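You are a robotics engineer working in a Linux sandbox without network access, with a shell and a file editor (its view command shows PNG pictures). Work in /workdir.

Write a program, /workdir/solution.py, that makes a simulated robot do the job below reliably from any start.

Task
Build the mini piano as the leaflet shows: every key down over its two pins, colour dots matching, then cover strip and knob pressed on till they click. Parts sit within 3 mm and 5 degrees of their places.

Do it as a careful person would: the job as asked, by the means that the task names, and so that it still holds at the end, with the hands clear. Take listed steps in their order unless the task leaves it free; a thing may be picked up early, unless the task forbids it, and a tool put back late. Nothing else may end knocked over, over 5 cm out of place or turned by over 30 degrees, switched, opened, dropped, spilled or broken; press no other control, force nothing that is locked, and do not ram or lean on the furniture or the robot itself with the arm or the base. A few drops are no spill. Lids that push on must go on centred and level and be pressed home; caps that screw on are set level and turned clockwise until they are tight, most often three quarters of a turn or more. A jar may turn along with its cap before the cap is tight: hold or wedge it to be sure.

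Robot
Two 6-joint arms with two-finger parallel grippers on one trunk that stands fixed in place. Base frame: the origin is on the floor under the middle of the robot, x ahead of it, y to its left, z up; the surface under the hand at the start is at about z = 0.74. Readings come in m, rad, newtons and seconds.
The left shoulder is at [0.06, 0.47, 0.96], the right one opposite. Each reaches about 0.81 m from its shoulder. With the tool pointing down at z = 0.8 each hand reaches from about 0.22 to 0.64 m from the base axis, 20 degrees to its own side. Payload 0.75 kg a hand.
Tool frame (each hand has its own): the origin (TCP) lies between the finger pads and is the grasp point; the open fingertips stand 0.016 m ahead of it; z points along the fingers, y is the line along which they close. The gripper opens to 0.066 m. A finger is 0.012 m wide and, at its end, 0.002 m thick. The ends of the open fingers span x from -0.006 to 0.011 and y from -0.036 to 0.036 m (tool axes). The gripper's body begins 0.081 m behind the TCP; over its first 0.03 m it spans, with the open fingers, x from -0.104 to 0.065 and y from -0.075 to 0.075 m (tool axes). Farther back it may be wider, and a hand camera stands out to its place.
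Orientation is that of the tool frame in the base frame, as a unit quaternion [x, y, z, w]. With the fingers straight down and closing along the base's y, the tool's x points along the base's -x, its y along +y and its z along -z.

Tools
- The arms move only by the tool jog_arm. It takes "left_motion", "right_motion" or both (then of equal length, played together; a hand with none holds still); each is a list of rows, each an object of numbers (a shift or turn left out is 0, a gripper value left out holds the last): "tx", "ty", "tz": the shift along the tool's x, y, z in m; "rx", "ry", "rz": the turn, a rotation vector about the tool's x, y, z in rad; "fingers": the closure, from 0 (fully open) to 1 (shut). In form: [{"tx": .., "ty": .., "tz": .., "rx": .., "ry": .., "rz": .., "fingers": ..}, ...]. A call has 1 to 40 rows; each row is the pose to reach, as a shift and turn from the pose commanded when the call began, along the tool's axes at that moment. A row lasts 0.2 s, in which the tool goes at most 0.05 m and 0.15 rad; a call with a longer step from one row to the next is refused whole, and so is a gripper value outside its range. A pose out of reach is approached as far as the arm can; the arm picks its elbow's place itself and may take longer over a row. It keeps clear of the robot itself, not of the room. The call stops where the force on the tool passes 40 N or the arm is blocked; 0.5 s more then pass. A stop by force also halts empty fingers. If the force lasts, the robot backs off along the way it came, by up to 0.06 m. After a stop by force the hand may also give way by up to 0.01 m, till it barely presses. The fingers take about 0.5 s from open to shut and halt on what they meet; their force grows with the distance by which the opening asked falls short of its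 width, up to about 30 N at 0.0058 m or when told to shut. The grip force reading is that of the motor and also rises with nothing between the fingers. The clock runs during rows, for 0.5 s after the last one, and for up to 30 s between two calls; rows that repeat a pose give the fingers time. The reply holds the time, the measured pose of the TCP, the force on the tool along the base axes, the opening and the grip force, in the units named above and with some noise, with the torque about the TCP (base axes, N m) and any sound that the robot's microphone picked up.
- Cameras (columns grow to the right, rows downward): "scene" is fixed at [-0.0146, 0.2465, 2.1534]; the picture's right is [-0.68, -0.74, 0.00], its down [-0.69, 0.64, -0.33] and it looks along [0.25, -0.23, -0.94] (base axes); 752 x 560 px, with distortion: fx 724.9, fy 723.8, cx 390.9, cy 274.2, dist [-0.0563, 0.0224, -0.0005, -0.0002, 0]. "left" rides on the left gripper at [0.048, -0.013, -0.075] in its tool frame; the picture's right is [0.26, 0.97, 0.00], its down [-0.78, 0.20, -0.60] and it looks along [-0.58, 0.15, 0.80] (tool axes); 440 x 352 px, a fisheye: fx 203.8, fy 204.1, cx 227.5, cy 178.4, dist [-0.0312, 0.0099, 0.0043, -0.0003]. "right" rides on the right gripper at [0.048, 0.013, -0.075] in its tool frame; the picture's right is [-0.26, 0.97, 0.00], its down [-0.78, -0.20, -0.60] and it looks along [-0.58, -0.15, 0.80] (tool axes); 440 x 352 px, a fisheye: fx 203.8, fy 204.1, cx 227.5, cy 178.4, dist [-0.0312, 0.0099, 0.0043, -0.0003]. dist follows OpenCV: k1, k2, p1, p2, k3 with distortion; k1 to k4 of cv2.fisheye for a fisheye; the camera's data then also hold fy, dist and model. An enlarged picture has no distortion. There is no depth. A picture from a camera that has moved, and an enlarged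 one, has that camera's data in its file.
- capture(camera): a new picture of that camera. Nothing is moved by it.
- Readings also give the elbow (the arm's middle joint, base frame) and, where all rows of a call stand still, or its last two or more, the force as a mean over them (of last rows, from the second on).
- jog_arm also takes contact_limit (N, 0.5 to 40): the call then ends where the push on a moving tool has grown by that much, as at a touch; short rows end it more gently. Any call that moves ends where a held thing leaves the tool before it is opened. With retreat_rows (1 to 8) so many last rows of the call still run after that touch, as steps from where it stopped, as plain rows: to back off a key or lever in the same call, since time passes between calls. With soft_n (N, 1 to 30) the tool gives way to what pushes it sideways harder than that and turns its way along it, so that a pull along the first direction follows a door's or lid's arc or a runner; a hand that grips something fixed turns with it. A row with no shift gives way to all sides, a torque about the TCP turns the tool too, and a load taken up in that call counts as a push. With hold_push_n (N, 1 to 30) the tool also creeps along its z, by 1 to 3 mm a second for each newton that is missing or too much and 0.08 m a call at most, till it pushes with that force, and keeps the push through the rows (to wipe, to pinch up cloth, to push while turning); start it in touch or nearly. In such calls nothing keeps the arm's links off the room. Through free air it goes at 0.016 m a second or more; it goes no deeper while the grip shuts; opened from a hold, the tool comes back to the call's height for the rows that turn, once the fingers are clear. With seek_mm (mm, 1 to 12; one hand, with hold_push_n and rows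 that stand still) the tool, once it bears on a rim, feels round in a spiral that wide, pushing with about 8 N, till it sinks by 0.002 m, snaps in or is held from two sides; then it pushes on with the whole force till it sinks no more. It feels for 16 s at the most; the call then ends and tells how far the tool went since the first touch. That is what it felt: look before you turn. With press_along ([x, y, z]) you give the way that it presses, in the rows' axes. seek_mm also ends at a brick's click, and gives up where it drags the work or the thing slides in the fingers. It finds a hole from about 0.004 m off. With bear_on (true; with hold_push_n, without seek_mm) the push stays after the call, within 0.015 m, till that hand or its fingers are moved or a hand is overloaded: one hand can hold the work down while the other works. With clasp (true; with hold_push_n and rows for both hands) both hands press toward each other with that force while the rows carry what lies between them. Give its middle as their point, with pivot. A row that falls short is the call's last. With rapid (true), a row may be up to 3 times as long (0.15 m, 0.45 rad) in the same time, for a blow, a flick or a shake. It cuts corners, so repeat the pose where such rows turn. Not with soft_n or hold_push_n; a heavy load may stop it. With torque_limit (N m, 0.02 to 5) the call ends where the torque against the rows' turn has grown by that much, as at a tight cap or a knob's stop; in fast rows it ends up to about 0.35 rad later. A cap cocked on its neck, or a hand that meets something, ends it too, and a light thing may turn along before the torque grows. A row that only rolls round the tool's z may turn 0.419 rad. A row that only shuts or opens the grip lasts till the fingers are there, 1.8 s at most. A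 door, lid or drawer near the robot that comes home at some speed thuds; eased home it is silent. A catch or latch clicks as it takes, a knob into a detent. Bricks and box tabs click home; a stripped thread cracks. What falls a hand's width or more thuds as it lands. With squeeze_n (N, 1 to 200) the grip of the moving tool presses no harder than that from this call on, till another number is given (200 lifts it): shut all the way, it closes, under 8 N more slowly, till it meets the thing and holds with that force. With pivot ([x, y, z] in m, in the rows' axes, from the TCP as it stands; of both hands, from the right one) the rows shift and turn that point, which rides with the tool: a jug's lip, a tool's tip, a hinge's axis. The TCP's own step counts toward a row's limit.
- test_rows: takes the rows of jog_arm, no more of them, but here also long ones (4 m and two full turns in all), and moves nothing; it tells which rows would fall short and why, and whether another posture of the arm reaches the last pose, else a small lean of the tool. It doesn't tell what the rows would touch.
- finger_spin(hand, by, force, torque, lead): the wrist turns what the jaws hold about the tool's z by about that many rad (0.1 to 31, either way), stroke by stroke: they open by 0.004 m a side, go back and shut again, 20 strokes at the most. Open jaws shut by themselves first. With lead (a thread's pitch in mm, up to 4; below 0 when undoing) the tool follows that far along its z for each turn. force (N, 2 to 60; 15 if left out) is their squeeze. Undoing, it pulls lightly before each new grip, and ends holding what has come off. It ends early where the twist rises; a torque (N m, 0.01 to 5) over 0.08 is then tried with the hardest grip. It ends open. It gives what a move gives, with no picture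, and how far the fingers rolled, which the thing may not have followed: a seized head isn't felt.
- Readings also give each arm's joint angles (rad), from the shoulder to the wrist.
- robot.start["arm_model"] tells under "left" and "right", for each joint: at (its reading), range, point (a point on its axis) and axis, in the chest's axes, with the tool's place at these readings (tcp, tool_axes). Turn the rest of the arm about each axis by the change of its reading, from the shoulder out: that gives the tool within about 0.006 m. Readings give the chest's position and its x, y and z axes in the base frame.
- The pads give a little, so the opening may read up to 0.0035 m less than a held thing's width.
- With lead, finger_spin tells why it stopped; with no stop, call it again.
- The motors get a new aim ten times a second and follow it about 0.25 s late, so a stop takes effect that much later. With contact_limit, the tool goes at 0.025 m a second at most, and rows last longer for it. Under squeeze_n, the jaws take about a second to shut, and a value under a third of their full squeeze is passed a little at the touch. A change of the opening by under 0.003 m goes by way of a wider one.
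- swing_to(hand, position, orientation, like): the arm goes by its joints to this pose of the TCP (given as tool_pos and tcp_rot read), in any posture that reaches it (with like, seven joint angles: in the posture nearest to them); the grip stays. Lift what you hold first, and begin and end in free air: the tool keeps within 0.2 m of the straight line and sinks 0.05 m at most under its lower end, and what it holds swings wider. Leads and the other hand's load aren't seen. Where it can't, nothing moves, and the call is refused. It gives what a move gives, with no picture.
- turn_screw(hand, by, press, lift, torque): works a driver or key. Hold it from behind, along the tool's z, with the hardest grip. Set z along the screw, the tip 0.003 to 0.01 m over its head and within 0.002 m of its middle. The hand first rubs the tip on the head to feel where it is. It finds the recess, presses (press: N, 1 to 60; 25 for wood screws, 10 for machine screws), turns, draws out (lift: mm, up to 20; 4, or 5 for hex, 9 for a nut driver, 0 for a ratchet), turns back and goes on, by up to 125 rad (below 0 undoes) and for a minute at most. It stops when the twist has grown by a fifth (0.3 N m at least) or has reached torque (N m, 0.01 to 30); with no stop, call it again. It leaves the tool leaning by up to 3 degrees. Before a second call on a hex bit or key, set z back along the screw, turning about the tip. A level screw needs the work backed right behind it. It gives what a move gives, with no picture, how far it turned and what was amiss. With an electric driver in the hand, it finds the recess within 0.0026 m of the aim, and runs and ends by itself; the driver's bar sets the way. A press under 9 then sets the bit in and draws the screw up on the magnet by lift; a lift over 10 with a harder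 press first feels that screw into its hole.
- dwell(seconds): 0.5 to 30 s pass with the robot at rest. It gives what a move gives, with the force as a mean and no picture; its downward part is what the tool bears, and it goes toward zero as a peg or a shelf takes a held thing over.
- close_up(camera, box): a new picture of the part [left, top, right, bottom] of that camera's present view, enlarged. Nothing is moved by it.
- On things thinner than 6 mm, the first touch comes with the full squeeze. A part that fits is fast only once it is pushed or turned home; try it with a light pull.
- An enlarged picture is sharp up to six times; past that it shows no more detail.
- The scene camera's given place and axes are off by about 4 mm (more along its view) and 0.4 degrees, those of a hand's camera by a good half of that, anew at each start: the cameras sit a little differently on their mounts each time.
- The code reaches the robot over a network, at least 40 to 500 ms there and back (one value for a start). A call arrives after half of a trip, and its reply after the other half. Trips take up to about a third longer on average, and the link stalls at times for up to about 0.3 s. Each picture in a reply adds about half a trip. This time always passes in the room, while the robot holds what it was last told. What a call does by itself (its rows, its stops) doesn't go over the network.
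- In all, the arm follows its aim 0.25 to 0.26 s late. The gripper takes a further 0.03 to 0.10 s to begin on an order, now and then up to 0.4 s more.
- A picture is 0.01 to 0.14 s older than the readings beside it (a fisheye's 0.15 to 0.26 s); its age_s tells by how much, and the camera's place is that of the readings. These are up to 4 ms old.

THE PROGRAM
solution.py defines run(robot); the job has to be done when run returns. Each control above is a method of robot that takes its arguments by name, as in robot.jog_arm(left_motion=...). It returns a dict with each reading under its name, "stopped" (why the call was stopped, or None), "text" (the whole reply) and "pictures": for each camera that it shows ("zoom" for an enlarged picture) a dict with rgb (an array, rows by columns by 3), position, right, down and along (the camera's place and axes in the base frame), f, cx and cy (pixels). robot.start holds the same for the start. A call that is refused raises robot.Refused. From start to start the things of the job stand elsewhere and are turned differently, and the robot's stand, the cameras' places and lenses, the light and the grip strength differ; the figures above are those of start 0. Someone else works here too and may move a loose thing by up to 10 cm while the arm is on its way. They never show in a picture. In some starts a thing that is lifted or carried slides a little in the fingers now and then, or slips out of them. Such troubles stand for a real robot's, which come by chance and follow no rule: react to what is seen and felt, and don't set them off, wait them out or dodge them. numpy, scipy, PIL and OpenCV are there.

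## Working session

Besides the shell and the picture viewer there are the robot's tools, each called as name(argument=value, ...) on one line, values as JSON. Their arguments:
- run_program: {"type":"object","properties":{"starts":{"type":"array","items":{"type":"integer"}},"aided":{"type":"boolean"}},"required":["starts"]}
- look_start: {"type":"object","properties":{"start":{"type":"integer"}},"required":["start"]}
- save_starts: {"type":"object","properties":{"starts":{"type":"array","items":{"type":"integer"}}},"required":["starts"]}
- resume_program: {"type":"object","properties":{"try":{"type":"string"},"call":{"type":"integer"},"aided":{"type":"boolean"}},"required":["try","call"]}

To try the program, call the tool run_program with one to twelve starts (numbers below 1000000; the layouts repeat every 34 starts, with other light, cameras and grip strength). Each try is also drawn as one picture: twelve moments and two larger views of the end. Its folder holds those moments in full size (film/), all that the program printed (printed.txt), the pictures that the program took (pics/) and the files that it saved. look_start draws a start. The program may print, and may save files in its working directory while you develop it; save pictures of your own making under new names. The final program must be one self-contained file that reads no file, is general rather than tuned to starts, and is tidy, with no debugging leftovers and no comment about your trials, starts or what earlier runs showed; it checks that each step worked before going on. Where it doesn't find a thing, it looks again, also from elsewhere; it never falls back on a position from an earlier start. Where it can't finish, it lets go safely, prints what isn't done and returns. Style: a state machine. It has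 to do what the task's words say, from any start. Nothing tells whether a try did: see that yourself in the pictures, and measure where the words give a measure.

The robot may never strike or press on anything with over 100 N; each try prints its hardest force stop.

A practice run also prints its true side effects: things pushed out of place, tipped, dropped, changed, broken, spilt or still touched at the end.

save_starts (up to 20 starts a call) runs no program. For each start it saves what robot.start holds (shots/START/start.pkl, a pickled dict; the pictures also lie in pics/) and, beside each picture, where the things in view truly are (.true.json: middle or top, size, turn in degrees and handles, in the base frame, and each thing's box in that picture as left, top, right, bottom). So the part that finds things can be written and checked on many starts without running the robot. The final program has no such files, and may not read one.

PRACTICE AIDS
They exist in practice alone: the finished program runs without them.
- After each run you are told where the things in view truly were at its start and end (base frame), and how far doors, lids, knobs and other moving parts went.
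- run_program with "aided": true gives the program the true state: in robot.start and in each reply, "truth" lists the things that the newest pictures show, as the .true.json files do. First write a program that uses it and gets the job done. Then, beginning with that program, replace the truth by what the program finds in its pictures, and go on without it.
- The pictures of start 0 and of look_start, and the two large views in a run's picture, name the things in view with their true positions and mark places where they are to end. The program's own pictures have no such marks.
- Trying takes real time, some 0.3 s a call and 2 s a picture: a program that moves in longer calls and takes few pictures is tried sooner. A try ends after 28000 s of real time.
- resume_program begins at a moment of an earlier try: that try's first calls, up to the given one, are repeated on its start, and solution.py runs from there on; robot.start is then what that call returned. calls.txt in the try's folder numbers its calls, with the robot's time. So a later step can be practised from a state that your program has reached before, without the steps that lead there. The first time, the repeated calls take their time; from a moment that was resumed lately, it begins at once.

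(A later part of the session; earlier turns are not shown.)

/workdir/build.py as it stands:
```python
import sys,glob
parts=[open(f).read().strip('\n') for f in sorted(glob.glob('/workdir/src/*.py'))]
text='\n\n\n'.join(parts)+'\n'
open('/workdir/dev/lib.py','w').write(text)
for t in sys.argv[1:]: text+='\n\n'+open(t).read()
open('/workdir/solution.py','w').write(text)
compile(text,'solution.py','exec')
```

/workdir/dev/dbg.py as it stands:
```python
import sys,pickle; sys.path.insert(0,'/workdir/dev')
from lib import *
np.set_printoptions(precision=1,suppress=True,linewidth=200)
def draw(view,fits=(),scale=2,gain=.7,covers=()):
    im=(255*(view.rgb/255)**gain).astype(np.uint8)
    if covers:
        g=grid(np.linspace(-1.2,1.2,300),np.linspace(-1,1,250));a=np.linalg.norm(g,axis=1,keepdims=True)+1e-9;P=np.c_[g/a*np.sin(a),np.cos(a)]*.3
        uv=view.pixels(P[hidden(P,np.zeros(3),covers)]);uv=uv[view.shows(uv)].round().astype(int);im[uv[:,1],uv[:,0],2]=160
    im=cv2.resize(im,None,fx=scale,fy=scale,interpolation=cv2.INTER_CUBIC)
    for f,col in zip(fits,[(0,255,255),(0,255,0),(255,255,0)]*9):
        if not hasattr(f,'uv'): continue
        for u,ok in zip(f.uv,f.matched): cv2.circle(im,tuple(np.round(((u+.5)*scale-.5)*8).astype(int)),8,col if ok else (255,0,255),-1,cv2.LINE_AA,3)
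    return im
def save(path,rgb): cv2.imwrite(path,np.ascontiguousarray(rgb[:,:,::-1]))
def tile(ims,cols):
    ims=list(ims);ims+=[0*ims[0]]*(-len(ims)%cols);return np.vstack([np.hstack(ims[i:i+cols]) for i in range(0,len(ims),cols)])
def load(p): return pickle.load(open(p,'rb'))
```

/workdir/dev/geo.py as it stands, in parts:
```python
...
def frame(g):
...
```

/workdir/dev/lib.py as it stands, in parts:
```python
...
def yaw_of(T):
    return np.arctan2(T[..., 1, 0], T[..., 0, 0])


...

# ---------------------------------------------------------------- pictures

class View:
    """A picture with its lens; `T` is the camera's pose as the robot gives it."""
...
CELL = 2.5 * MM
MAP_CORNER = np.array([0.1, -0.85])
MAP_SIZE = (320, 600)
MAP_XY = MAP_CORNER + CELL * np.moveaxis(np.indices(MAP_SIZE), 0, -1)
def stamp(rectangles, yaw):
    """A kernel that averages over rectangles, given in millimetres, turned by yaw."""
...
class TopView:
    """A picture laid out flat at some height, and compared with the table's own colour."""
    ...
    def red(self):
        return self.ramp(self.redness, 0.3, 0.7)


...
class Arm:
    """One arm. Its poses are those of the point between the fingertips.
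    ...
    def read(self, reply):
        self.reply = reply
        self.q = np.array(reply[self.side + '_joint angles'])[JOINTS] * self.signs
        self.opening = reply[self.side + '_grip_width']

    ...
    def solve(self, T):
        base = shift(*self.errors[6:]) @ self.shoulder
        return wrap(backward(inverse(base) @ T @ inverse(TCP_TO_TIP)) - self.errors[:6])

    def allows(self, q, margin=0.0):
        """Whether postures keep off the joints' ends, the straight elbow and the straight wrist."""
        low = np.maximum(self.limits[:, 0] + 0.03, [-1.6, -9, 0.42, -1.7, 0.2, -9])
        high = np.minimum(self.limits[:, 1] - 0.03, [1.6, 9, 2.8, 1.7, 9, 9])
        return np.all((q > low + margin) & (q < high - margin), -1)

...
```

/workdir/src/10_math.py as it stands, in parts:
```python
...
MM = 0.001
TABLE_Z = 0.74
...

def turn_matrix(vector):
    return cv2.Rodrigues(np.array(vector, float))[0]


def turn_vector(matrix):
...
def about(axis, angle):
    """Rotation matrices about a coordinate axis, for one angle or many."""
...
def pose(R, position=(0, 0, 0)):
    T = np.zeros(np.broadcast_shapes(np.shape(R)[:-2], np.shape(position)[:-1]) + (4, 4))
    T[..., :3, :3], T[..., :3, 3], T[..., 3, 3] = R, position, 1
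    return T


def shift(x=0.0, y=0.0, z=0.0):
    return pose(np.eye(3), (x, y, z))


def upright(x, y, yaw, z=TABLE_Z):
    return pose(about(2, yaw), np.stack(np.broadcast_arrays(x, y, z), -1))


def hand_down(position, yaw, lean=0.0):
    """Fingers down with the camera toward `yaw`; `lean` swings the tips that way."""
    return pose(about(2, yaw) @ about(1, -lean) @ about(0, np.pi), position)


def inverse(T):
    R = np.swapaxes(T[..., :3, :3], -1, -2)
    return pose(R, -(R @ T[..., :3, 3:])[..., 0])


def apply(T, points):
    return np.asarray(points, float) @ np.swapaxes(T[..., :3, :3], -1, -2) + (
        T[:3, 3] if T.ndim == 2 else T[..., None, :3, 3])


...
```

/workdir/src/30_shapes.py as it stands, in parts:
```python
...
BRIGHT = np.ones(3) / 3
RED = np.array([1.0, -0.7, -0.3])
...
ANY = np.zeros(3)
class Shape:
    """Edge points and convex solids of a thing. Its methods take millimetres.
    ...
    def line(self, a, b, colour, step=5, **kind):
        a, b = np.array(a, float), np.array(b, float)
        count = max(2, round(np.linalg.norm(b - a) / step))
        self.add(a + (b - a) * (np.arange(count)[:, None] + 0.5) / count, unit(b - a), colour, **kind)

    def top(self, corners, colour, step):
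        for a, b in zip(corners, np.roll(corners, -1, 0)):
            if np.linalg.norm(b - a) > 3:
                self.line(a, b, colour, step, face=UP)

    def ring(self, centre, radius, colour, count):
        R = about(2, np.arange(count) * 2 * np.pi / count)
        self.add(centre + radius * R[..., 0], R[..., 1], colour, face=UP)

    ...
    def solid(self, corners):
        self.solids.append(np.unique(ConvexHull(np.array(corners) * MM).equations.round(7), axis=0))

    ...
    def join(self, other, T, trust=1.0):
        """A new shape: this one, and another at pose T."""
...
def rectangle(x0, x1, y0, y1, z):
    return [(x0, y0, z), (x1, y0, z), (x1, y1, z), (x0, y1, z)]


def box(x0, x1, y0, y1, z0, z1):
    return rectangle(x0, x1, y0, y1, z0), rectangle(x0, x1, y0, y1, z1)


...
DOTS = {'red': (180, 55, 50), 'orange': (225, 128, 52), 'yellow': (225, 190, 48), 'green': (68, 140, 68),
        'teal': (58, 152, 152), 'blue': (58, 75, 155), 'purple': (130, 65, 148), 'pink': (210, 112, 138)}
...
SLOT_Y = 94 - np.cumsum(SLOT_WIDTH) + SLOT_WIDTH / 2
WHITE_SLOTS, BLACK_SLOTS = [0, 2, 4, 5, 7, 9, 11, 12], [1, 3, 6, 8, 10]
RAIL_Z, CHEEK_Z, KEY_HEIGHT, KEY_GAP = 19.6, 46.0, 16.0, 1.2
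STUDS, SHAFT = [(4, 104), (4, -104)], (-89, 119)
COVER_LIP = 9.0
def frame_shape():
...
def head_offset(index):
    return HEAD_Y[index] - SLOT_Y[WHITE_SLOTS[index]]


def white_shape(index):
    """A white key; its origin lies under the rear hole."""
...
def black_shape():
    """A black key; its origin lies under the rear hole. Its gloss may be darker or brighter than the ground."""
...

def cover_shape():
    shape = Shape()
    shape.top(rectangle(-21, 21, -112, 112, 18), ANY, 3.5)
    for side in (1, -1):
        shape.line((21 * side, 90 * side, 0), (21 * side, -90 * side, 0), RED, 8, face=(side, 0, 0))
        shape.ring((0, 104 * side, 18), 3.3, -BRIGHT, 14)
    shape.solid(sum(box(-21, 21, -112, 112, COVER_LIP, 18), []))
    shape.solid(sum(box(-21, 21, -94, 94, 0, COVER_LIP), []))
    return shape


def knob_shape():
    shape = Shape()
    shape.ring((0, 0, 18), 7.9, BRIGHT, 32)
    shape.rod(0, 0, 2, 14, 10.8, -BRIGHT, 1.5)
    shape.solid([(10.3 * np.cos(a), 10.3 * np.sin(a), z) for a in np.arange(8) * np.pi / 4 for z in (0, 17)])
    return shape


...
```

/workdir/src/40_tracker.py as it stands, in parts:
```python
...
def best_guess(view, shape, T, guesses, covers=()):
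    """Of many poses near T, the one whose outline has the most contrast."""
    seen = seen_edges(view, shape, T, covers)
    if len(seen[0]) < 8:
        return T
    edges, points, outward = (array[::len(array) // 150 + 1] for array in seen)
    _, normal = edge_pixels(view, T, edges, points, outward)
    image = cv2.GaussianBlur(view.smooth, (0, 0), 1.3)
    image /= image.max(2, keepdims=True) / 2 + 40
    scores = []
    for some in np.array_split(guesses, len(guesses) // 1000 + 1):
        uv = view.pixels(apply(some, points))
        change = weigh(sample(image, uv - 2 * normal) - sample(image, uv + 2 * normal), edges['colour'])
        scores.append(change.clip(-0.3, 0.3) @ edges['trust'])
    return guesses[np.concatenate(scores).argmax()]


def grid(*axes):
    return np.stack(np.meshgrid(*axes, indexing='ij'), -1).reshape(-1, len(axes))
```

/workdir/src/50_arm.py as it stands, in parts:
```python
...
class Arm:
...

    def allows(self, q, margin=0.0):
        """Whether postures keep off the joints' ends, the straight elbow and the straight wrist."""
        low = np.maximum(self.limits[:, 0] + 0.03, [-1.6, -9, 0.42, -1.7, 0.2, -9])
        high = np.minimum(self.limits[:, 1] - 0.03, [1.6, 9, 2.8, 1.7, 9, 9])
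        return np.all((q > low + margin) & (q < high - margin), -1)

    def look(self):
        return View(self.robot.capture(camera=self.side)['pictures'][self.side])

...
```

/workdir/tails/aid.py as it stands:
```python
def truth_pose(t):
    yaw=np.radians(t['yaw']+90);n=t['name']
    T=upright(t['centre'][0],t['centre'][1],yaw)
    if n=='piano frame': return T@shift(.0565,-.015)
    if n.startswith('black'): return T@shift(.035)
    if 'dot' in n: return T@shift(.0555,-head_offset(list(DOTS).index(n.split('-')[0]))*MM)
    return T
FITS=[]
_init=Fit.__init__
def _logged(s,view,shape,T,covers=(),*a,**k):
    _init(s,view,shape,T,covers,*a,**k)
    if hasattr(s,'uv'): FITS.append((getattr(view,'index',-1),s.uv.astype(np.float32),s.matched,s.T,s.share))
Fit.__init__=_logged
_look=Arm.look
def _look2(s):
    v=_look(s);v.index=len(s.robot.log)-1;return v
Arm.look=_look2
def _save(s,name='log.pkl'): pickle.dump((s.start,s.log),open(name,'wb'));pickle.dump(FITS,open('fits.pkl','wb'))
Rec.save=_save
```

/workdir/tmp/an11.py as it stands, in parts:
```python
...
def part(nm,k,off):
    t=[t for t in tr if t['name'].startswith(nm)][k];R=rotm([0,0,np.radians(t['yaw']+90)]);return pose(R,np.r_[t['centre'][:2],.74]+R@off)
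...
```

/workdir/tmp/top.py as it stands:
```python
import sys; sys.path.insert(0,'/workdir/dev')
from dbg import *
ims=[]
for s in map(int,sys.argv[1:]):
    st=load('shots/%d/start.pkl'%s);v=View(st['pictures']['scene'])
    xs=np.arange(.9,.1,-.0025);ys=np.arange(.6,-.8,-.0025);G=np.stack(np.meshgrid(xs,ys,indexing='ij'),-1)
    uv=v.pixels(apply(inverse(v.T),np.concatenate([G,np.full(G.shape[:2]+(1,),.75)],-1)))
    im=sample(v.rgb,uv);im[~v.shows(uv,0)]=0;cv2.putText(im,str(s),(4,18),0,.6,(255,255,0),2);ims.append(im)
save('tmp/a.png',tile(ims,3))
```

View /workdir/tmp/a.png

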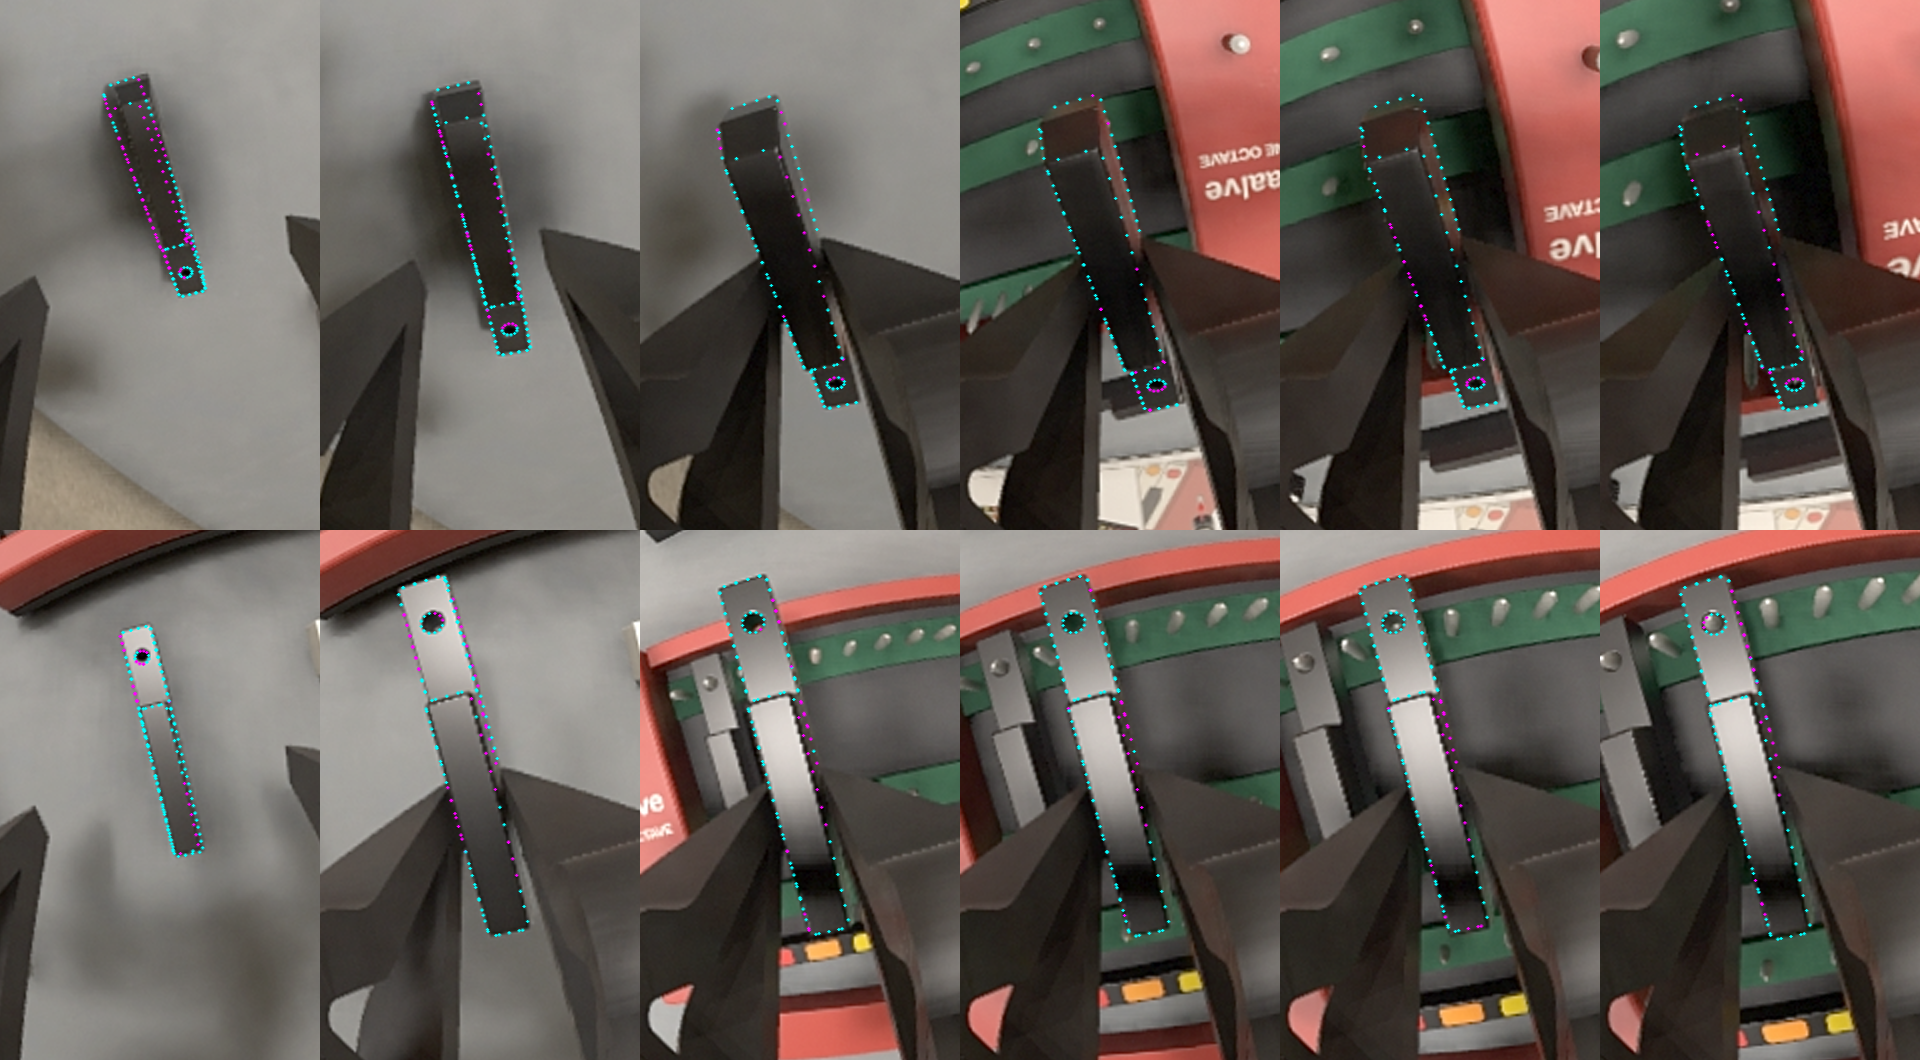

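```bash
cd /workdir && cat > src/35_parts.py <<'E'
# ---------------------------------------------------------------- parts

def place_mm(x, y, z):
    return shift(x * MM, y * MM, z * MM)


def grips_along(places, y, leans, yaws=(0, np.pi), height=9.0):
    """Fingertip poses on a part that lies along x."""
    x, yaw, lean = grid(places, yaws, leans).T
    return hand_down(np.c_[x, np.full_like(x, y), height + 5.2 * np.abs(lean)] * MM, yaw, lean)


class Part:
    """A loose part.

    `seat` is its place in the frame, `holes` what must meet the pins, `turns` its symmetry.
    `grips` serve to fit it, `spare_grips` only to move it on the table.
    `stages` are the heights over its seat at which it is lined up; it is let go at the last.
    """

    turns = np.eye(4)[None]
    clicks = False

    def __init__(self, name, step, shape, seat, holes, bounds):
        self.name, self.step, self.shape, self.seat = name, step, shape, seat
        self.holes = np.array(holes, float) * MM
        self.corners = np.array(sum(box(*bounds), [])) * MM
        self.middle = self.corners.mean(0)
        self.length, self.width, self.height = np.ptp(self.corners, axis=0)
        self.pose, self.placed, self.tries = None, False, 0


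class BlackKey(Part):
    stages = np.array([27, 13, 2]) * MM

    def __init__(self, slot):
        super().__init__('black key', 0, black_shape(), place_mm(0, SLOT_Y[slot], RAIL_Z),
                         [(0, 0, 0), (-65, 0, 0)], (-82, 12, -6, 6, 0, 27))
        self.grips = grips_along([-45, -62], 0, KEY_LEANS)
        self.spare_grips = grips_along([-25, -45, -62], 0, KEY_LEANS)


class WhiteKey(Part):
    stages = np.array([31, 18.5, 9]) * MM

    def __init__(self, index):
        y, half = head_offset(index), (23.5 - KEY_GAP) / 2
        super().__init__(list(DOTS)[index] + ' key', 1 if index < 3 else 2, white_shape(index),
                         place_mm(0, SLOT_Y[WHITE_SLOTS[index]], RAIL_Z), [(0, 0, 0), (-103, y, 0)],
                         (-123, 12, y - half, y + half, 0, KEY_HEIGHT))
        self.index = index
        self.grips = grips_along([-94], y, KEY_LEANS)
        self.spare_grips = np.concatenate([self.grips, grips_along([-65, -35], 0, KEY_LEANS)])


class Cover(Part):
    stages = np.array([22, 12]) * MM
    turns = pose(about(2, [0, np.pi]))
    clicks = True

    def __init__(self):
        super().__init__('cover strip', 3, cover_shape(),
                         place_mm(STUDS[0][0], 0, CHEEK_Z - COVER_LIP) @ pose(about(2, np.pi / 2)),
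                         [(y, 0, COVER_LIP) for _, y in STUDS], (-112, 112, -21, 21, 0, 18))
        self.grips = self.spare_grips = grips_along([0], 0, [-0.3, -0.15, 0, 0.15, 0.3], [0], 10.5)


class Knob(Part):
    stages = np.array([22, 14]) * MM
    turns = pose(about(2, np.arange(16) * np.pi / 8))
    clicks = True

    def __init__(self):
        super().__init__('knob', 4, knob_shape(), place_mm(*SHAFT, CHEEK_Z), [(0, 0, 0)],
                         (-11, 11, -11, 11, 0, 18))
        self.grips = self.spare_grips = grips_along([0], 0, [-0.3, -0.15, 0, 0.15, 0.3, 0.42], [0], 8)


KEY_LEANS = [-0.42, -0.28, -0.12, 0.12, 0.28, 0.42]


def make_parts():
    """The parts in the leaflet's order."""
    return [BlackKey(slot) for slot in BLACK_SLOTS] + [WhiteKey(i) for i in range(8)] + [Cover(), Knob()]
E
python3 - <<'E'
p='/workdir/src/30_shapes.py';s=open(p).read()
a=s.index("def cover_shape");b=s.index("def knob_shape")
s=s[:a]+'''def cover_shape():
    shape = Shape()
    shape.top(rectangle(-112, 112, -21, 21, 18), ANY, 3.5)
    for side in (1, -1):
        shape.line((-90 * side, 21 * side, 0), (90 * side, 21 * side, 0), RED, 8, face=(0, side, 0))
        shape.ring((104 * side, 0, 18), 3.3, -BRIGHT, 14)
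    shape.solid(sum(box(-112, 112, -21, 21, COVER_LIP, 18), []))
    shape.solid(sum(box(-94, 94, -21, 21, 0, COVER_LIP), []))
    return shape


'''+s[b:]
open(p,'w').write(s)
p='/workdir/src/40_tracker.py';s=open(p).read()
a=s.index("\n\ndef grid(");g=s[a:];s=s[:a];open(p,'w').write(s)
p='/workdir/src/10_math.py';s=open(p).read()
s=s.replace("\n\ndef turn_matrix",g.rstrip('\n')+"\n\n\ndef turn_matrix",1);open(p,'w').write(s)
p='/workdir/tails/aid.py';s=open(p).read()
s=s.replace("    return T\nFITS","    if n.startswith('cover'): return T@pose(about(2,np.pi/2))\n    return T\nFITS");open(p,'w').write(s)
E
cat > src/60_planner.py <<'E'
# ---------------------------------------------------------------- choosing arms, grips and spots

FRAME_MIDDLE = np.array([-56.5, 15.0, 20.0]) * MM
FRAME_BLOCKS = [(-137, 24, -112, 142, 0, 36), (-137, 24, 95, 142, 0, 57), (-137, 24, -112, -95, 0, 57),
                (-5, 24, -112, 142, 0, 55)]
BASE_PLATE_X, BASE_PLATE_HEIGHT = 0.178, 0.07
HOVER = 0.06
FINGER_PLAY = 0.018


def hand_points(opening):
    """Points on the outside of the hand, from between its fingertips."""
    half = opening / 2 / MM
    points = [(x * (5 + 0.33 * up), side * (half + out * (2 + 0.48 * up)), -up)
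              for up in (0, 8, 18, 32, 48, 66) for x in (-1, 0, 1) for side in (-1, 1) for out in (0, 1)]
    points += [(x, y, -90) for x in (-25, 30) for y in (-75, -38, 0, 38, 75)]
    points += [(x, y, z) for x, z in ((60, -88), (-60, -105), (-105, -110), (-119, -137), (-79, -162))
               for y in (-25, 0, 25)]
    return np.array(points + rectangle(-50, 50, -50, 50, -200)) * MM


def cells(xy):
    index = np.clip(np.round((xy[..., :2] - MAP_CORNER) / CELL).astype(int), 0, np.array(MAP_SIZE) - 1)
    return index[..., 0], index[..., 1]


def footprint(corners):
    mask = np.zeros(MAP_SIZE, np.uint8)
    cv2.fillConvexPoly(mask, cv2.convexHull(np.stack(cells(corners)[::-1], -1).astype(np.int32)), 1)
    return mask > 0


def grown(image, by):
    size = 2 * round(by / CELL) + 1
    return cv2.dilate(image.astype(np.float32), cv2.getStructuringElement(cv2.MORPH_ELLIPSE, (size, size)))


def clearance(heights, T, points):
    """How far the lowest of the points, at each pose, stays over a map of heights."""
    points = apply(T, points)
    return (points[..., 2] - TABLE_Z - heights[cells(points)]).min(-1)


class Bench:
    """What is known of the table: the frame, the parts, what else stands up, and where it is bare."""

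    def __init__(self):
        self.parts = make_parts()
        self.frame, self.frame_shape = None, frame_shape()
        self.fixed = np.where(MAP_XY[..., 0] < BASE_PLATE_X - 5 * MM, BASE_PLATE_HEIGHT, 0.0)
        self.bare = np.zeros(MAP_SIZE, bool)

    def missing(self):
        return [part for part in self.parts if not part.placed]

    def due(self):
        """The parts of the leaflet's next step."""
        return [part for part in self.missing() if part.step == self.missing()[0].step]

    def heights(self, without=None, frame=True, margin=4 * MM):
        things = [apply(part.pose, part.corners) for part in self.missing()
                  if part is not without and part.pose is not None]
        if frame and self.frame is not None:
            things += [apply(self.frame, np.array(sum(box(*block), [])) * MM) for block in FRAME_BLOCKS]
        heights = self.fixed
        for corners in things:
            heights = np.maximum(heights, footprint(corners) * (corners[:, 2].max() - TABLE_Z))
        return grown(heights, margin)


def strain(arm, T):
    """How awkward it is for an arm to come down to poses; infinite where it cannot."""
    low, high = arm.solve(T), arm.solve(shift(z=HOVER) @ T)
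    over = lambda value, easy, span: np.maximum(0, (value - easy) / span) ** 2
    cost = over(-high[..., 2], -0.95, 0.4) + over(-low[..., 4], -0.55, 0.3) + over(np.abs(low[..., 5]), 2.75, 0.25)
    return np.where(arm.allows(low, 0.03) & arm.allows(high, 0.03), cost, np.inf)


def grip_costs(arm, part, where, grips, heights):
    """For each of the part's poses and each grip: the least cost over its symmetries, and the tip's pose."""
    T = where[..., None, None, :, :] @ part.turns @ grips[:, None]
    cost = strain(arm, T) + 2 * grips[:, None, 0, 2] ** 2
    able = np.isfinite(cost)
    room = clearance(heights, T[able], hand_points(part.width + FINGER_PLAY))
    cost[able] += np.where(room > 2 * MM, np.maximum(0, 1 - room / (6 * MM)), np.inf)
    best = cost.argmin(-1)[..., None]
    return np.take_along_axis(cost, best, -1)[..., 0], np.take_along_axis(T, best[..., None, None], -3)[..., 0, :, :]


class Plan:
    """An arm takes a part with its tip at `take` and brings it to `goal`: its seat, or a spot on the table."""

    def __init__(self, cost, arm, part, take, put, to_seat):
        self.cost, self.arm, self.part, self.to_seat = cost, arm, part, to_seat
        self.grip = inverse(part.pose) @ take
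        self.goal = put @ inverse(self.grip)


def seat_costs(bench, arm, part):
    cost, T = grip_costs(arm, part, bench.frame @ part.seat, part.grips, bench.heights(part, frame=False))
    from_front = isinstance(part, BlackKey) & (part.grips[:, 0, 0] < 0)
    return 2 * cost + 0.7 * from_front, T


def direct_plans(bench, arms, part):
    for arm in arms:
        take_cost, take = grip_costs(arm, part, part.pose, part.grips, bench.heights(part))
        put_cost, put = seat_costs(bench, arm, part)
        best = np.argmin(take_cost + put_cost)
        yield Plan(take_cost[best] + put_cost[best], arm, part, take[best], put[best], True)


def free_spots(bench, part):
    """Poses on the bare table that the part fits into, and a cost for the tight ones."""
    free = (bench.bare | footprint(apply(part.pose, part.corners))) & (bench.heights(part, margin=0) == 0)
    room = cv2.distanceTransform(free.astype(np.uint8), cv2.DIST_L2, 5) * CELL
    yaws = np.arange(24 // min(len(part.turns), 24)) * np.pi / 12
    spots = upright(*grid(np.arange(0.21, 0.6, 0.0125), np.arange(-0.45, 0.25, 0.0125), yaws).T)
    ends = (part.length - part.width) / 2 + 4 * MM
    axis = np.linspace(-ends, ends, 9)[:, None] * (1, 0, 0)
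    room = room[cells(apply(spots, axis))].min(-1) - part.width / 2
    fits = room > 9 * MM
    return spots[fits] @ shift(*-part.middle[:2]), np.maximum(0, 2 - room[fits] / (10 * MM))


def relay_plans(bench, arms, part):
    """Plans that set the part down where one of the arms can then take it to its seat."""
    spots, onward = free_spots(bench, part)
    heights = bench.heights(part)
    onward += np.min([(grip_costs(arm, part, spots, part.grips, heights)[0] + seat_costs(bench, arm, part)[0])
                      .min(-1) for arm in arms], 0)
    spots, onward = spots[np.isfinite(onward)], onward[np.isfinite(onward)]
    for arm in arms:
        take_cost, take = grip_costs(arm, part, part.pose, part.spare_grips, heights)
        able = np.isfinite(take_cost)
        if able.any() and len(spots):
            put_cost, put = grip_costs(arm, part, spots, part.spare_grips[able], heights)
            way = np.linalg.norm(put[..., :3, 3] - take[able, :3, 3], axis=-1)
            cost = 3 + onward[:, None] + put_cost + take_cost[able] + way
            spot, grip = np.unravel_index(cost.argmin(), cost.shape)
            yield Plan(cost[spot, grip], arm, part, take[able][grip], put[spot, grip], False)


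def best_plan(bench, arms, part):
    plans = list(direct_plans(bench, arms, part))
    if min(plan.cost for plan in plans) > 3:
        plans += relay_plans(bench, arms, part)
    best = min(plans, key=lambda plan: plan.cost)
    return best if np.isfinite(best.cost) else None
E
python3 build.py && cat > dev/layouts.py <<'E'
import json
from dbg import *
exec(open('/workdir/tails/aid.py').read().split('FITS')[0])
def things(s):
    tr=[]
    for cam in ('scene','left','right'):
        for t in json.load(open('/workdir/shots/%d/pics/000_%s.true.json'%(s,cam)))['things']:
            if not any(t['name']==u['name'] and t['centre']==u['centre'] for u in tr): tr.append(t)
    return tr
def bench_of(s):
    tr=things(s);B=Bench();f=[t for t in tr if 'frame' in t['name']]
    if f: B.frame=truth_pose(f[0])
    else:
        st=load('/workdir/shots/%d/start.pkl'%s);v=View(st['pictures']['scene']);red=TopView(v,v.T,.046);red=red.red()
        k=(stamp([(-78,78,81,126),(-78,78,-126,-111),(72,80,-110,80)],0));sc=cv2.filter2D(red,-1,k)
        c=max([(x,y) for x in (.363,.413,.463) for y in (-.082,-.132,-.182,-.232)],key=lambda c:grown(sc,.008)[cells(np.array(c))]);B.frame=upright(c[0]+.0565,c[1]-.015,0)
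    bl=sorted([t for t in tr if t['name'].startswith('black')],key=lambda t:-t['centre'][1])
    for p in B.parts:
        m=[bl.pop(0)] if p.step==0 and bl else [t for t in tr if t['name'].split('-')[0].replace('volume ','').split()[0]==p.name.split()[0] and p.step]
        p.pose=truth_pose(m[0]) if m else None
    cx,cy=B.frame[:2,3]-(.0565,-.015);X,Y=np.moveaxis(MAP_XY,-1,0)
    B.fixed=np.maximum(B.fixed,(Y<cy-.55)*1.);B.fixed=np.maximum(B.fixed,np.clip((X-cx-.225)*1.6,0,.26)*(abs(Y-cy)<.24))
    B.bare=(B.fixed==0)&(Y<.3)
    return B
class Fake:
    def __init__(s,st): s.start=st
E
cat > tmp/plan1.py <<'E'
import sys,time; sys.path.insert(0,'/workdir/dev')
from layouts import *
for s in range(34):
    B=bench_of(s);R=Fake(load('shots/%d/start.pkl'%s));arms=[Arm(R,'left'),Arm(R,'right')];out=[];t0=time.time()
    for p in B.parts:
        if p.pose is None: p.placed=True;out.append('?')
    while B.missing():
        plans=[pl for pl in (best_plan(B,arms,p) for p in B.due()[:None if 1 else 1]) if pl]
        if not plans: out.append('FAIL:'+','.join(p.name[:3] for p in B.due()));[setattr(p,'placed',True) for p in B.due()];continue
        pl=min(plans,key=lambda pl:pl.cost)
        out.append(pl.part.name[:3]+(pl.arm.side[0].upper() if pl.to_seat else pl.arm.side[0]+'>')+('%.0f'%pl.cost if pl.cost>1.5 else ''))
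        if pl.to_seat: pl.part.placed=True
        else: pl.part.pose=pl.goal
        if len(out)>35: break
    print(s,(B.frame[:2,3]-(.0565,-.015))*1e3,' '.join(out),'%.0fs'%(time.time()-t0),flush=True)
    if s==int(sys.argv[1]): break
E
timeout 560 python3 tmp/plan1.py 7
```

```text
0 [ 363. -182.] blaR blaR blaR blaR2 blar>3 blaR oraR redR yell>3 yelR teaR pinR bluR purl>3 purR grel>3 greR FAIL:cov knoR 64s
1 [ 413. -132.] blaR blaR blal>3 blaR blal>3 blaR FAIL:bla oraR redL3 yell>3 yelR pinR teaR grel>3 greR purl>4 purR FAIL:blu covR knoR 118s
2 [ 413. -232.] blaR blaR blaR blal>3 blaR blal>4 blaR redR oraR yell>3 yelR teaR pinR bluR grel>3 greR FAIL:pur covR knoR 94s
3 [463. -82.] blaR blaR blaL2 FAIL:bla,bla oraR redL yell>3 yelR teaR pinR purl>3 purR grel>3 greR blul>4 bluR covR knoR 151s
```

```bash
cd /workdir && kill -- -$(cat /tmp/bash_jobs.$UID/*/pid 2>/dev/null | tail -1) 2>/dev/null; cat > tmp/plan2.py <<'E'
import sys,time; sys.path.insert(0,'/workdir/dev')
from layouts import *
ims=[]
for s in (0,1,2,3):
    B=bench_of(s);R=Fake(load('shots/%d/start.pkl'%s));arms=[Arm(R,'left'),Arm(R,'right')]
    im=np.dstack([np.clip(B.heights(margin=0)/.07*255,0,255).astype(np.uint8)]*3)
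    for a in arms:
        r=np.linalg.norm(MAP_XY-a.shoulder[:2,3],axis=-1);im[abs(r-.59)<.0013]=(255,0,0);im[abs(r-.675)<.0013]=(255,255,0)
    im=im[::-1,::-1][70:,100:530].copy()
    for p in B.parts:
        if p.pose is None: continue
        c=cells(apply(p.pose,p.middle));ok=[np.isfinite(grip_costs(a,p,p.pose,p.spare_grips,B.heights(p))[0]).sum() for a in arms]
        cv2.putText(im,'%s%d/%d'%(p.name[:3],*ok),(599-c[1]-100-20,319-c[0]-70),0,.33,(0,255,0))
    ims.append(cv2.resize(im,None,fx=2,fy=2))
save('tmp/a.png',tile(ims,2))
E
python3 tmp/plan2.py && echo ok
```

```text
(no output)
```

View /workdir/tmp/a.png

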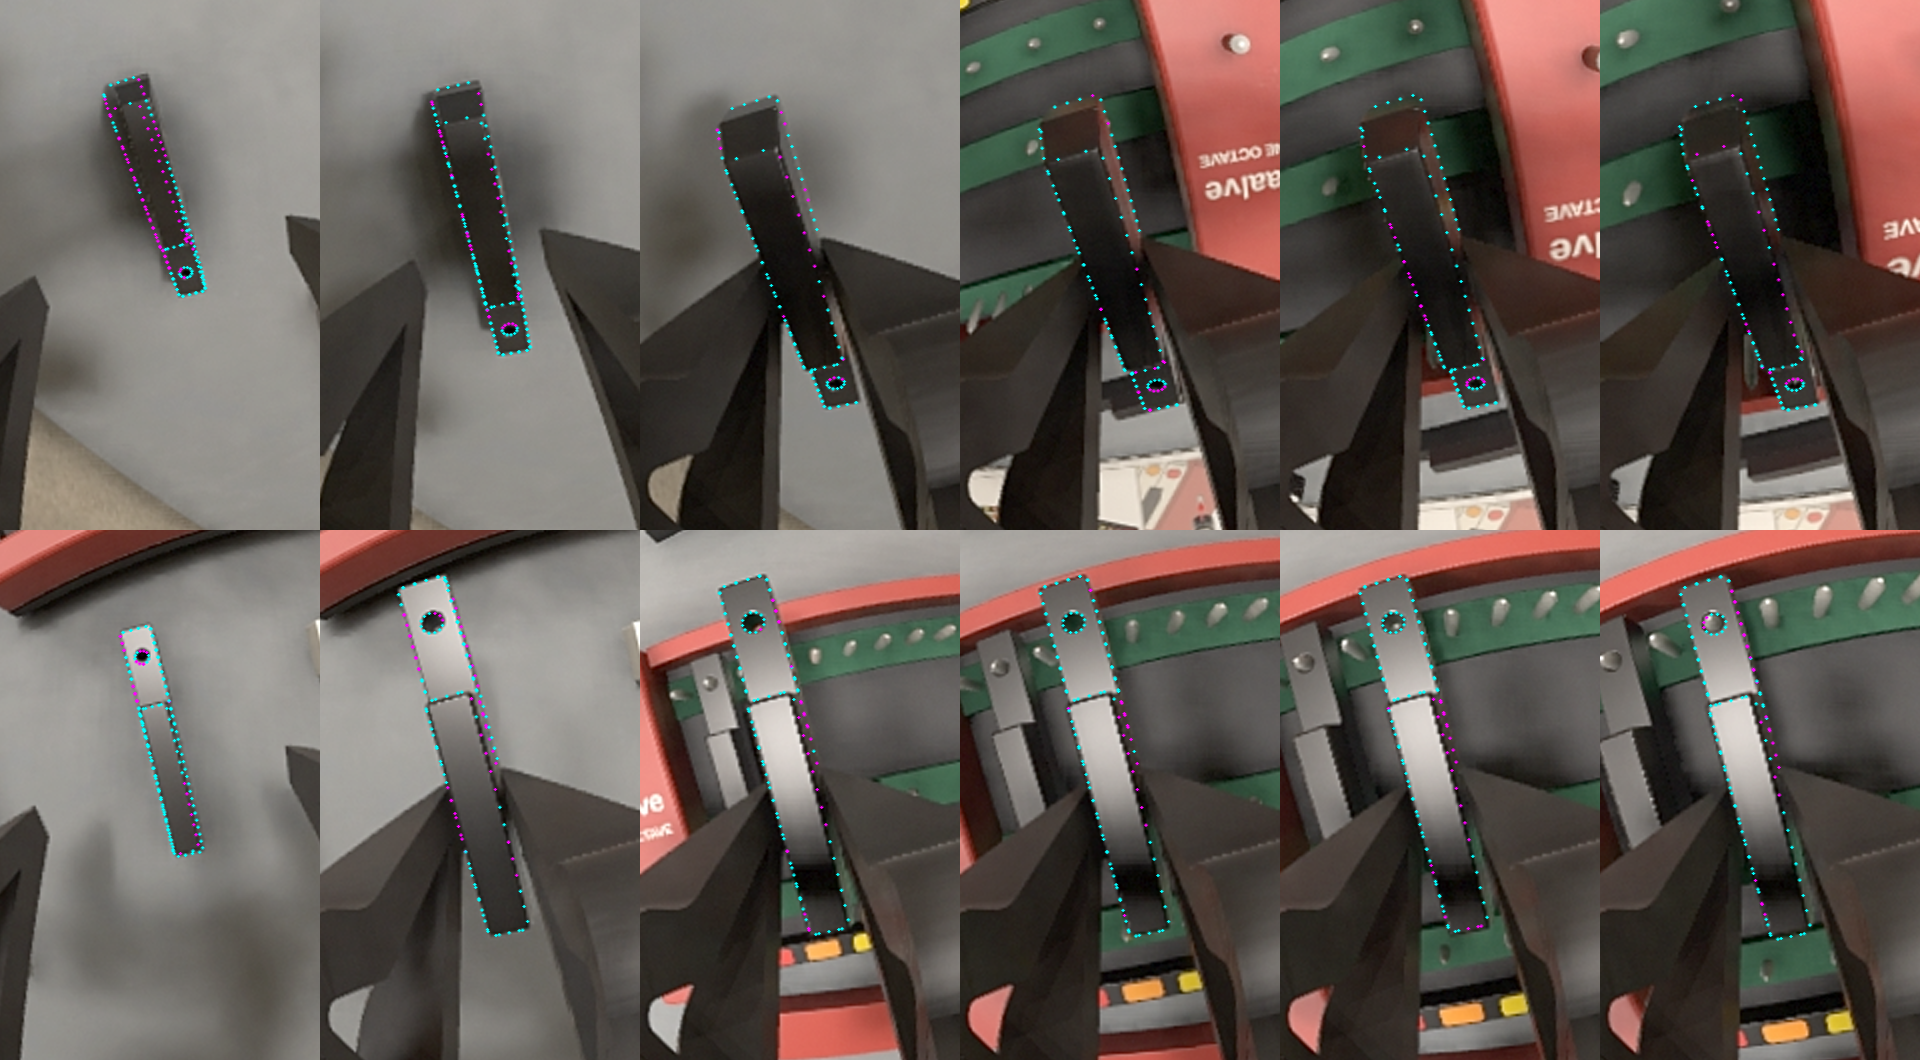

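```bash
cd /workdir && cat > tmp/plan2.py <<'E'
import sys,time; sys.path.insert(0,'/workdir/dev')
from layouts import *
ims=[]
for s in (0,1,2,3):
    B=bench_of(s);R=Fake(load('shots/%d/start.pkl'%s));arms=[Arm(R,'left'),Arm(R,'right')]
    im=np.dstack([np.clip(B.heights(margin=0)/.07*255,0,255).astype(np.uint8)]*3)
    for a in arms:
        r=np.linalg.norm(MAP_XY-a.shoulder[:2,3],axis=-1);im[abs(r-.59)<.0013]=(255,0,0);im[abs(r-.675)<.0013]=(255,255,0)
    im=im[::-1,::-1][70:,100:530].copy();im=cv2.resize(im,None,fx=1.6,fy=1.6)
    for p in B.parts:
        if p.pose is None: continue
        c=cells(apply(p.pose,p.middle));ok=[np.isfinite(grip_costs(a,p,p.pose,p.spare_grips,B.heights(p))[0]).sum() for a in arms]
        cv2.putText(im,'%s%d/%d'%(p.name[:3],*ok),(int((599-c[1]-100)*1.6)-20,int((319-c[0]-70)*1.6)),0,.42,(0,255,0))
    ims.append(im)
save('tmp/a.png',tile(ims,2))
E
python3 tmp/plan2.py && echo ok
```

```text
ok
```

View /workdir/tmp/a.png

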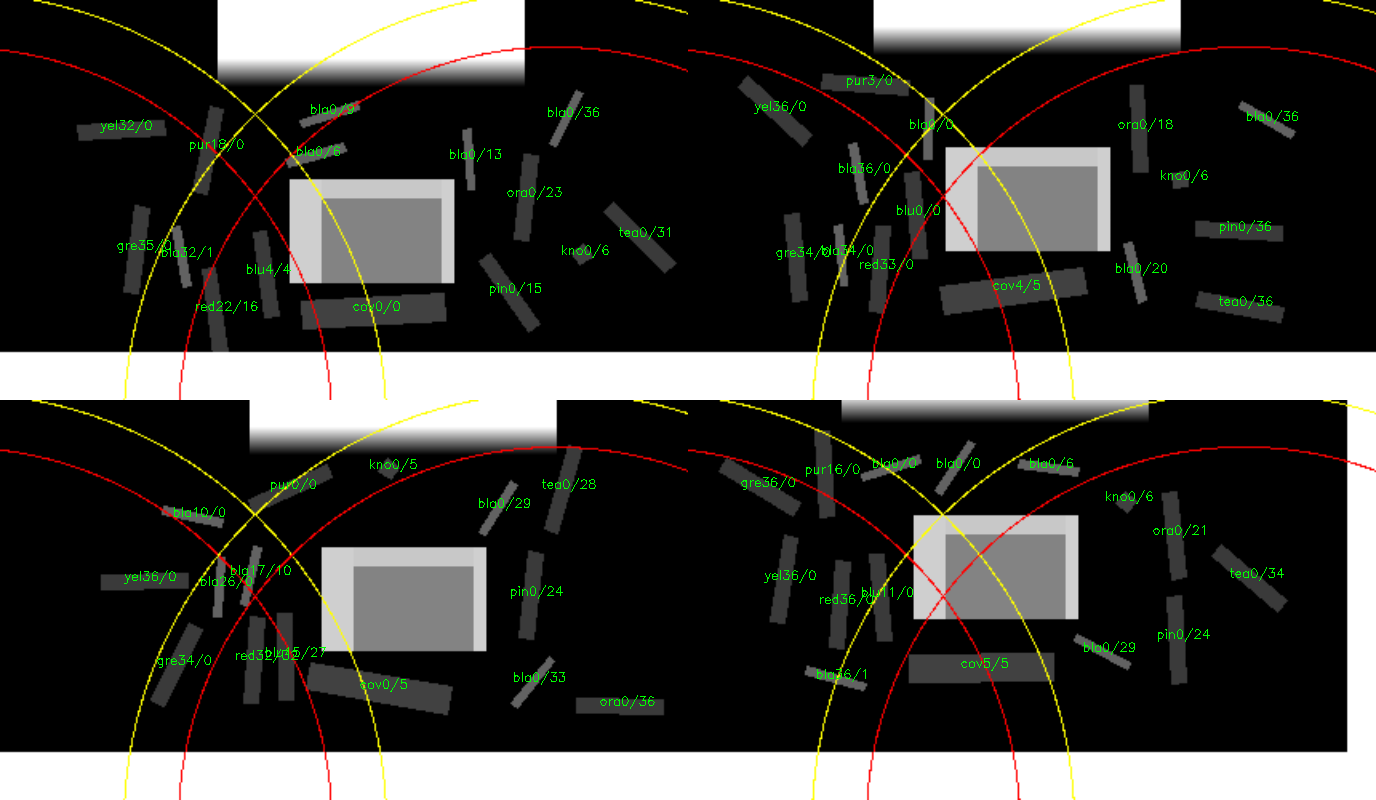

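```bash
cd /workdir && python3 - <<'E'
p='/workdir/src/35_parts.py';s=open(p).read()
s=s.replace("grips_along([-25, -45, -62], 0, KEY_LEANS)","grips_along([-75, -60, -45, -28, -10, 5], 0, WIDE_LEANS)")
s=s.replace("np.concatenate([self.grips, grips_along([-65, -35], 0, KEY_LEANS)])","np.concatenate([grips_along([-115, -94], y, WIDE_LEANS),\n                                           grips_along([-65, -45, -20, 3], 0, WIDE_LEANS)])")
s=s.replace("self.grips = self.spare_grips = grips_along([0], 0, [-0.3, -0.15, 0, 0.15, 0.3], [0], 10.5)","self.grips = grips_along([0], 0, [-0.3, -0.15, 0, 0.15, 0.3], [0], 10.5)\n        self.spare_grips = grips_along([-60, -30, 0, 30, 60], 0, WIDE_LEANS, [0], 10.5)")
s=s.replace("self.grips = self.spare_grips = grips_along([0], 0, [-0.3, -0.15, 0, 0.15, 0.3, 0.42], [0], 8)","self.grips = grips_along([0], 0, KEY_LEANS + [0], [0], 8)\n        self.spare_grips = grips_along([0], 0, WIDE_LEANS, [0], 8)")
s=s.replace("\n\nKEY_LEANS = [-0.42, -0.28, -0.12, 0.12, 0.28, 0.42]\n","\n")
s=s.replace("def place_mm","KEY_LEANS = [-0.42, -0.28, -0.12, 0.12, 0.28, 0.42]\nWIDE_LEANS = [-0.95, -0.8, -0.68, -0.55] + KEY_LEANS + [0.55, 0.68]\n\n\ndef place_mm")
open(p,'w').write(s)
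p='/workdir/src/60_planner.py';s=open(p).read()
a=s.index("FRAME_BLOCKS");b=s.index("BASE_PLATE_X,")
s=s[:a]+"""FRAME_BLOCKS = [(-137, 24, -112, 142, 0, 36), (-137, 24, 95, 142, 0, 46), (-137, 24, -112, -95, 0, 46),
                (-3, 3, -96, 96, 0, 42), (1, 7, 101, 107, 0, 56), (1, 7, -107, -101, 0, 56), (-92, -86, 116, 122, 0, 57)]
"""+s[b:]
s=s.replace("""        things = [apply(part.pose, part.corners) for part in self.missing()
                  if part is not without and part.pose is not None]
""","""        things = [apply(part.pose, part.corners) for part in self.missing()
                  if part is not without and part.pose is not None]
""")
s=s.replace("for block in FRAME_BLOCKS]\n","for block in FRAME_BLOCKS]\n            things += [apply(self.frame @ part.seat, part.corners) for part in self.parts if part.placed]\n")
s=s.replace("margin=4 * MM","margin=2.5 * MM").replace("FINGER_PLAY = 0.018","FINGER_PLAY = 0.012")
s=s.replace("arm.allows(low, 0.03) & arm.allows(high, 0.03)","arm.allows(low, 1) & arm.allows(high, 1)")
open(p,'w').write(s)
p='/workdir/src/50_arm.py';s=open(p).read()
a=s.index("    def allows");b=s.index("    def look")
s=s[:a]+'''    def allows(self, q, reserve=0.0):
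        """Whether postures keep off the joints' ends, the straight elbow and the straight wrist."""
        margin = reserve * np.array([0.03, 0.015, 0.06, 0.03, 0.04, 0.06])
        low = np.maximum(self.limits[:, 0] + 0.01, [-1.6, -9, 0.36, -1.7, 0.2, -9])
        high = np.minimum(self.limits[:, 1] - 0.01, [1.6, 9, 2.8, 1.7, 9, 9])
        return np.all((q > low + margin) & (q < high - margin), -1)

'''+s[b:]
open(p,'w').write(s)
E
python3 build.py && cat > tmp/plan3.py <<'E'
import sys,time; sys.path.insert(0,'/workdir/dev')
from layouts import *
for s in range(34):
    B=bench_of(s);R=Fake(load('shots/%d/start.pkl'%s));arms=[Arm(R,'left'),Arm(R,'right')];out=[]
    for p in B.parts:
        if p.pose is None: p.placed=True;out.append('?'+p.name[:3]);continue
        H=B.heights(p);c=[grip_costs(a,p,p.pose,p.spare_grips,H)[0] for a in arms];n=sum(np.isfinite(x).sum() for x in c)
        lean=np.arcsin(np.abs(p.spare_grips[:,0,2]));off=abs(p.spare_grips[:,0,3]-p.middle[0])*1e3
        easy=sum((np.isfinite(x)&(lean<.45)&(off<41)).sum() for x in c)
        if not easy:
            m=apply(p.pose,p.middle);n0=sum(np.isfinite(grip_costs(a,p,p.pose,p.spare_grips,0*H)[0]).sum() for a in arms)
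            ok=np.isfinite(c[0])|np.isfinite(c[1])
            out.append('%s(%.2f,%.2f,%.0f)'%(p.name[:3],*m[:2],np.degrees(yaw_of(p.pose)))+('NONE/%d'%n0 if n==0 else 'n%d l%.2f o%.0f'%(n,lean[ok].min(),off[ok].min())))
        if not any(np.isfinite(seat_costs(B,a,p)[0]).any() for a in arms): out.append('NOSEAT '+p.name)
        p.placed=True
    print(s,(B.frame[:2,3]-(.0565,-.015))*1e3,' '.join(out))
E
python3 tmp/plan3.py
```

```text
0 [ 363. -182.] 
1 [ 413. -132.] bla(0.52,0.02,-2)n4 l0.55 o25
2 [ 413. -232.] pur(0.59,-0.06,-66)n10 l0.55 o39
3 [463. -82.] bla(0.62,-0.02,-33)NONE/7
4 [ 463. -132.] bla(0.62,-0.10,-82)NONE/0
5 [ 463. -232.] bla(0.66,0.05,2)NONE/0
6 [ 463. -182.] bla(0.59,-0.13,114)NONE/0 yel(0.64,0.12,71)NONE/0
7 [463. -82.] bla(0.59,-0.03,-65)NONE/12
8 [ 463. -182.] bla(0.58,-0.02,-11)n7 l0.55 o25 bla(0.61,-0.13,117)NONE/0
9 [463. -82.] bla(0.61,0.04,16)NONE/1 ora(0.63,-0.23,120)NONE/0
10 [413. -82.] 
11 [ 413. -232.] 
12 [463. -82.] bla(0.70,0.32,56)NONE/0 bla(0.64,-0.06,-87)NONE/0
13 [ 463. -182.] 
14 [ 413. -132.] 
15 [463. -82.] bla(0.70,0.27,77)NONE/0
16 [463. -82.] 
17 [463. -82.] bla(0.61,0.08,57)NONE/1 yel(0.67,0.23,-99)NONE/0
18 [ 463. -182.] bla(0.59,-0.13,-73)NONE/0 yel(0.72,0.16,-56)n7 l0.55 o39
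19 [463. -82.] bla(0.65,-0.23,-88)NONE/0 yel(0.65,0.26,-97)NONE/0 pur(0.61,0.03,-93)NONE/0
20 [ 463. -182.] bla(0.69,0.11,-7)n9 l0.55 o10
21 [ 463. -132.] bla(0.61,0.06,-167)NONE/0
22 [363. -82.] cov(0.22,-0.08,98)NONE/88
23 [ 413. -132.] pur(0.60,0.08,78)NONE/0
24 [ 363. -132.] blu(0.34,0.03,2)n6 l0.68 o60 cov(0.20,-0.15,91)NONE/94
25 [ 463. -132.] bla(0.66,0.19,89)NONE/0 bla(0.61,-0.07,105)NONE/0
26 [463. -82.] ora(0.65,-0.30,101)NONE/0 yel(0.72,0.26,-81)NONE/0
27 [ 413. -132.] bla(0.56,-0.03,107)n15 l0.55 o7
28 [ 413. -132.] 
29 [463. -82.] 
30 [463. -82.] bla(0.63,0.01,-58)n11 l0.55 o10 ora(0.64,-0.25,-80)NONE/0
31 [ 413. -132.] 
32 [ 413. -182.] blu(0.45,-0.02,-6)n4 l0.28 o60 pur(0.57,-0.02,109)n19 l0.42 o10
33 [ 463. -182.] bla(0.57,-0.02,-8)n11 l0.55 o25
```

```bash
cd /workdir && python3 tmp/top.py 22 24 0 12 19 26 && python3 - <<'E'
import sys; sys.path.insert(0,'/workdir/dev')
from layouts import *
for s in (22,24,0): print(s,[(t['name'][:6],t['centre'][:2],t['yaw']) for t in things(s) if t['centre'][0]<.27],load('shots/%d/start.pkl'%s)['pictures']['scene']['position'])
E
```

```text
22 [('green-', [0.239, 0.154], -102.0), ('blue-d', [0.266, 0.076], -91.0), ('pink-d', [0.246, -0.29], -59.0), ('cover ', [0.217, -0.082], -82.0)] [-0.   0.   2.2]
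24 [('green-', [0.26, 0.252], -93.0), ('teal-d', [0.222, -0.5], 32.0), ('pink-d', [0.253, -0.343], -82.0), ('cover ', [0.201, -0.147], -89.0)] [ 0.1 -0.   1.8]
0 [('red-do', [0.237, 0.063], -82.0), ('pink-d', [0.266, -0.398], -55.0), ('cover ', [0.237, -0.185], -87.0)] [-0.   0.2  2.2]
```

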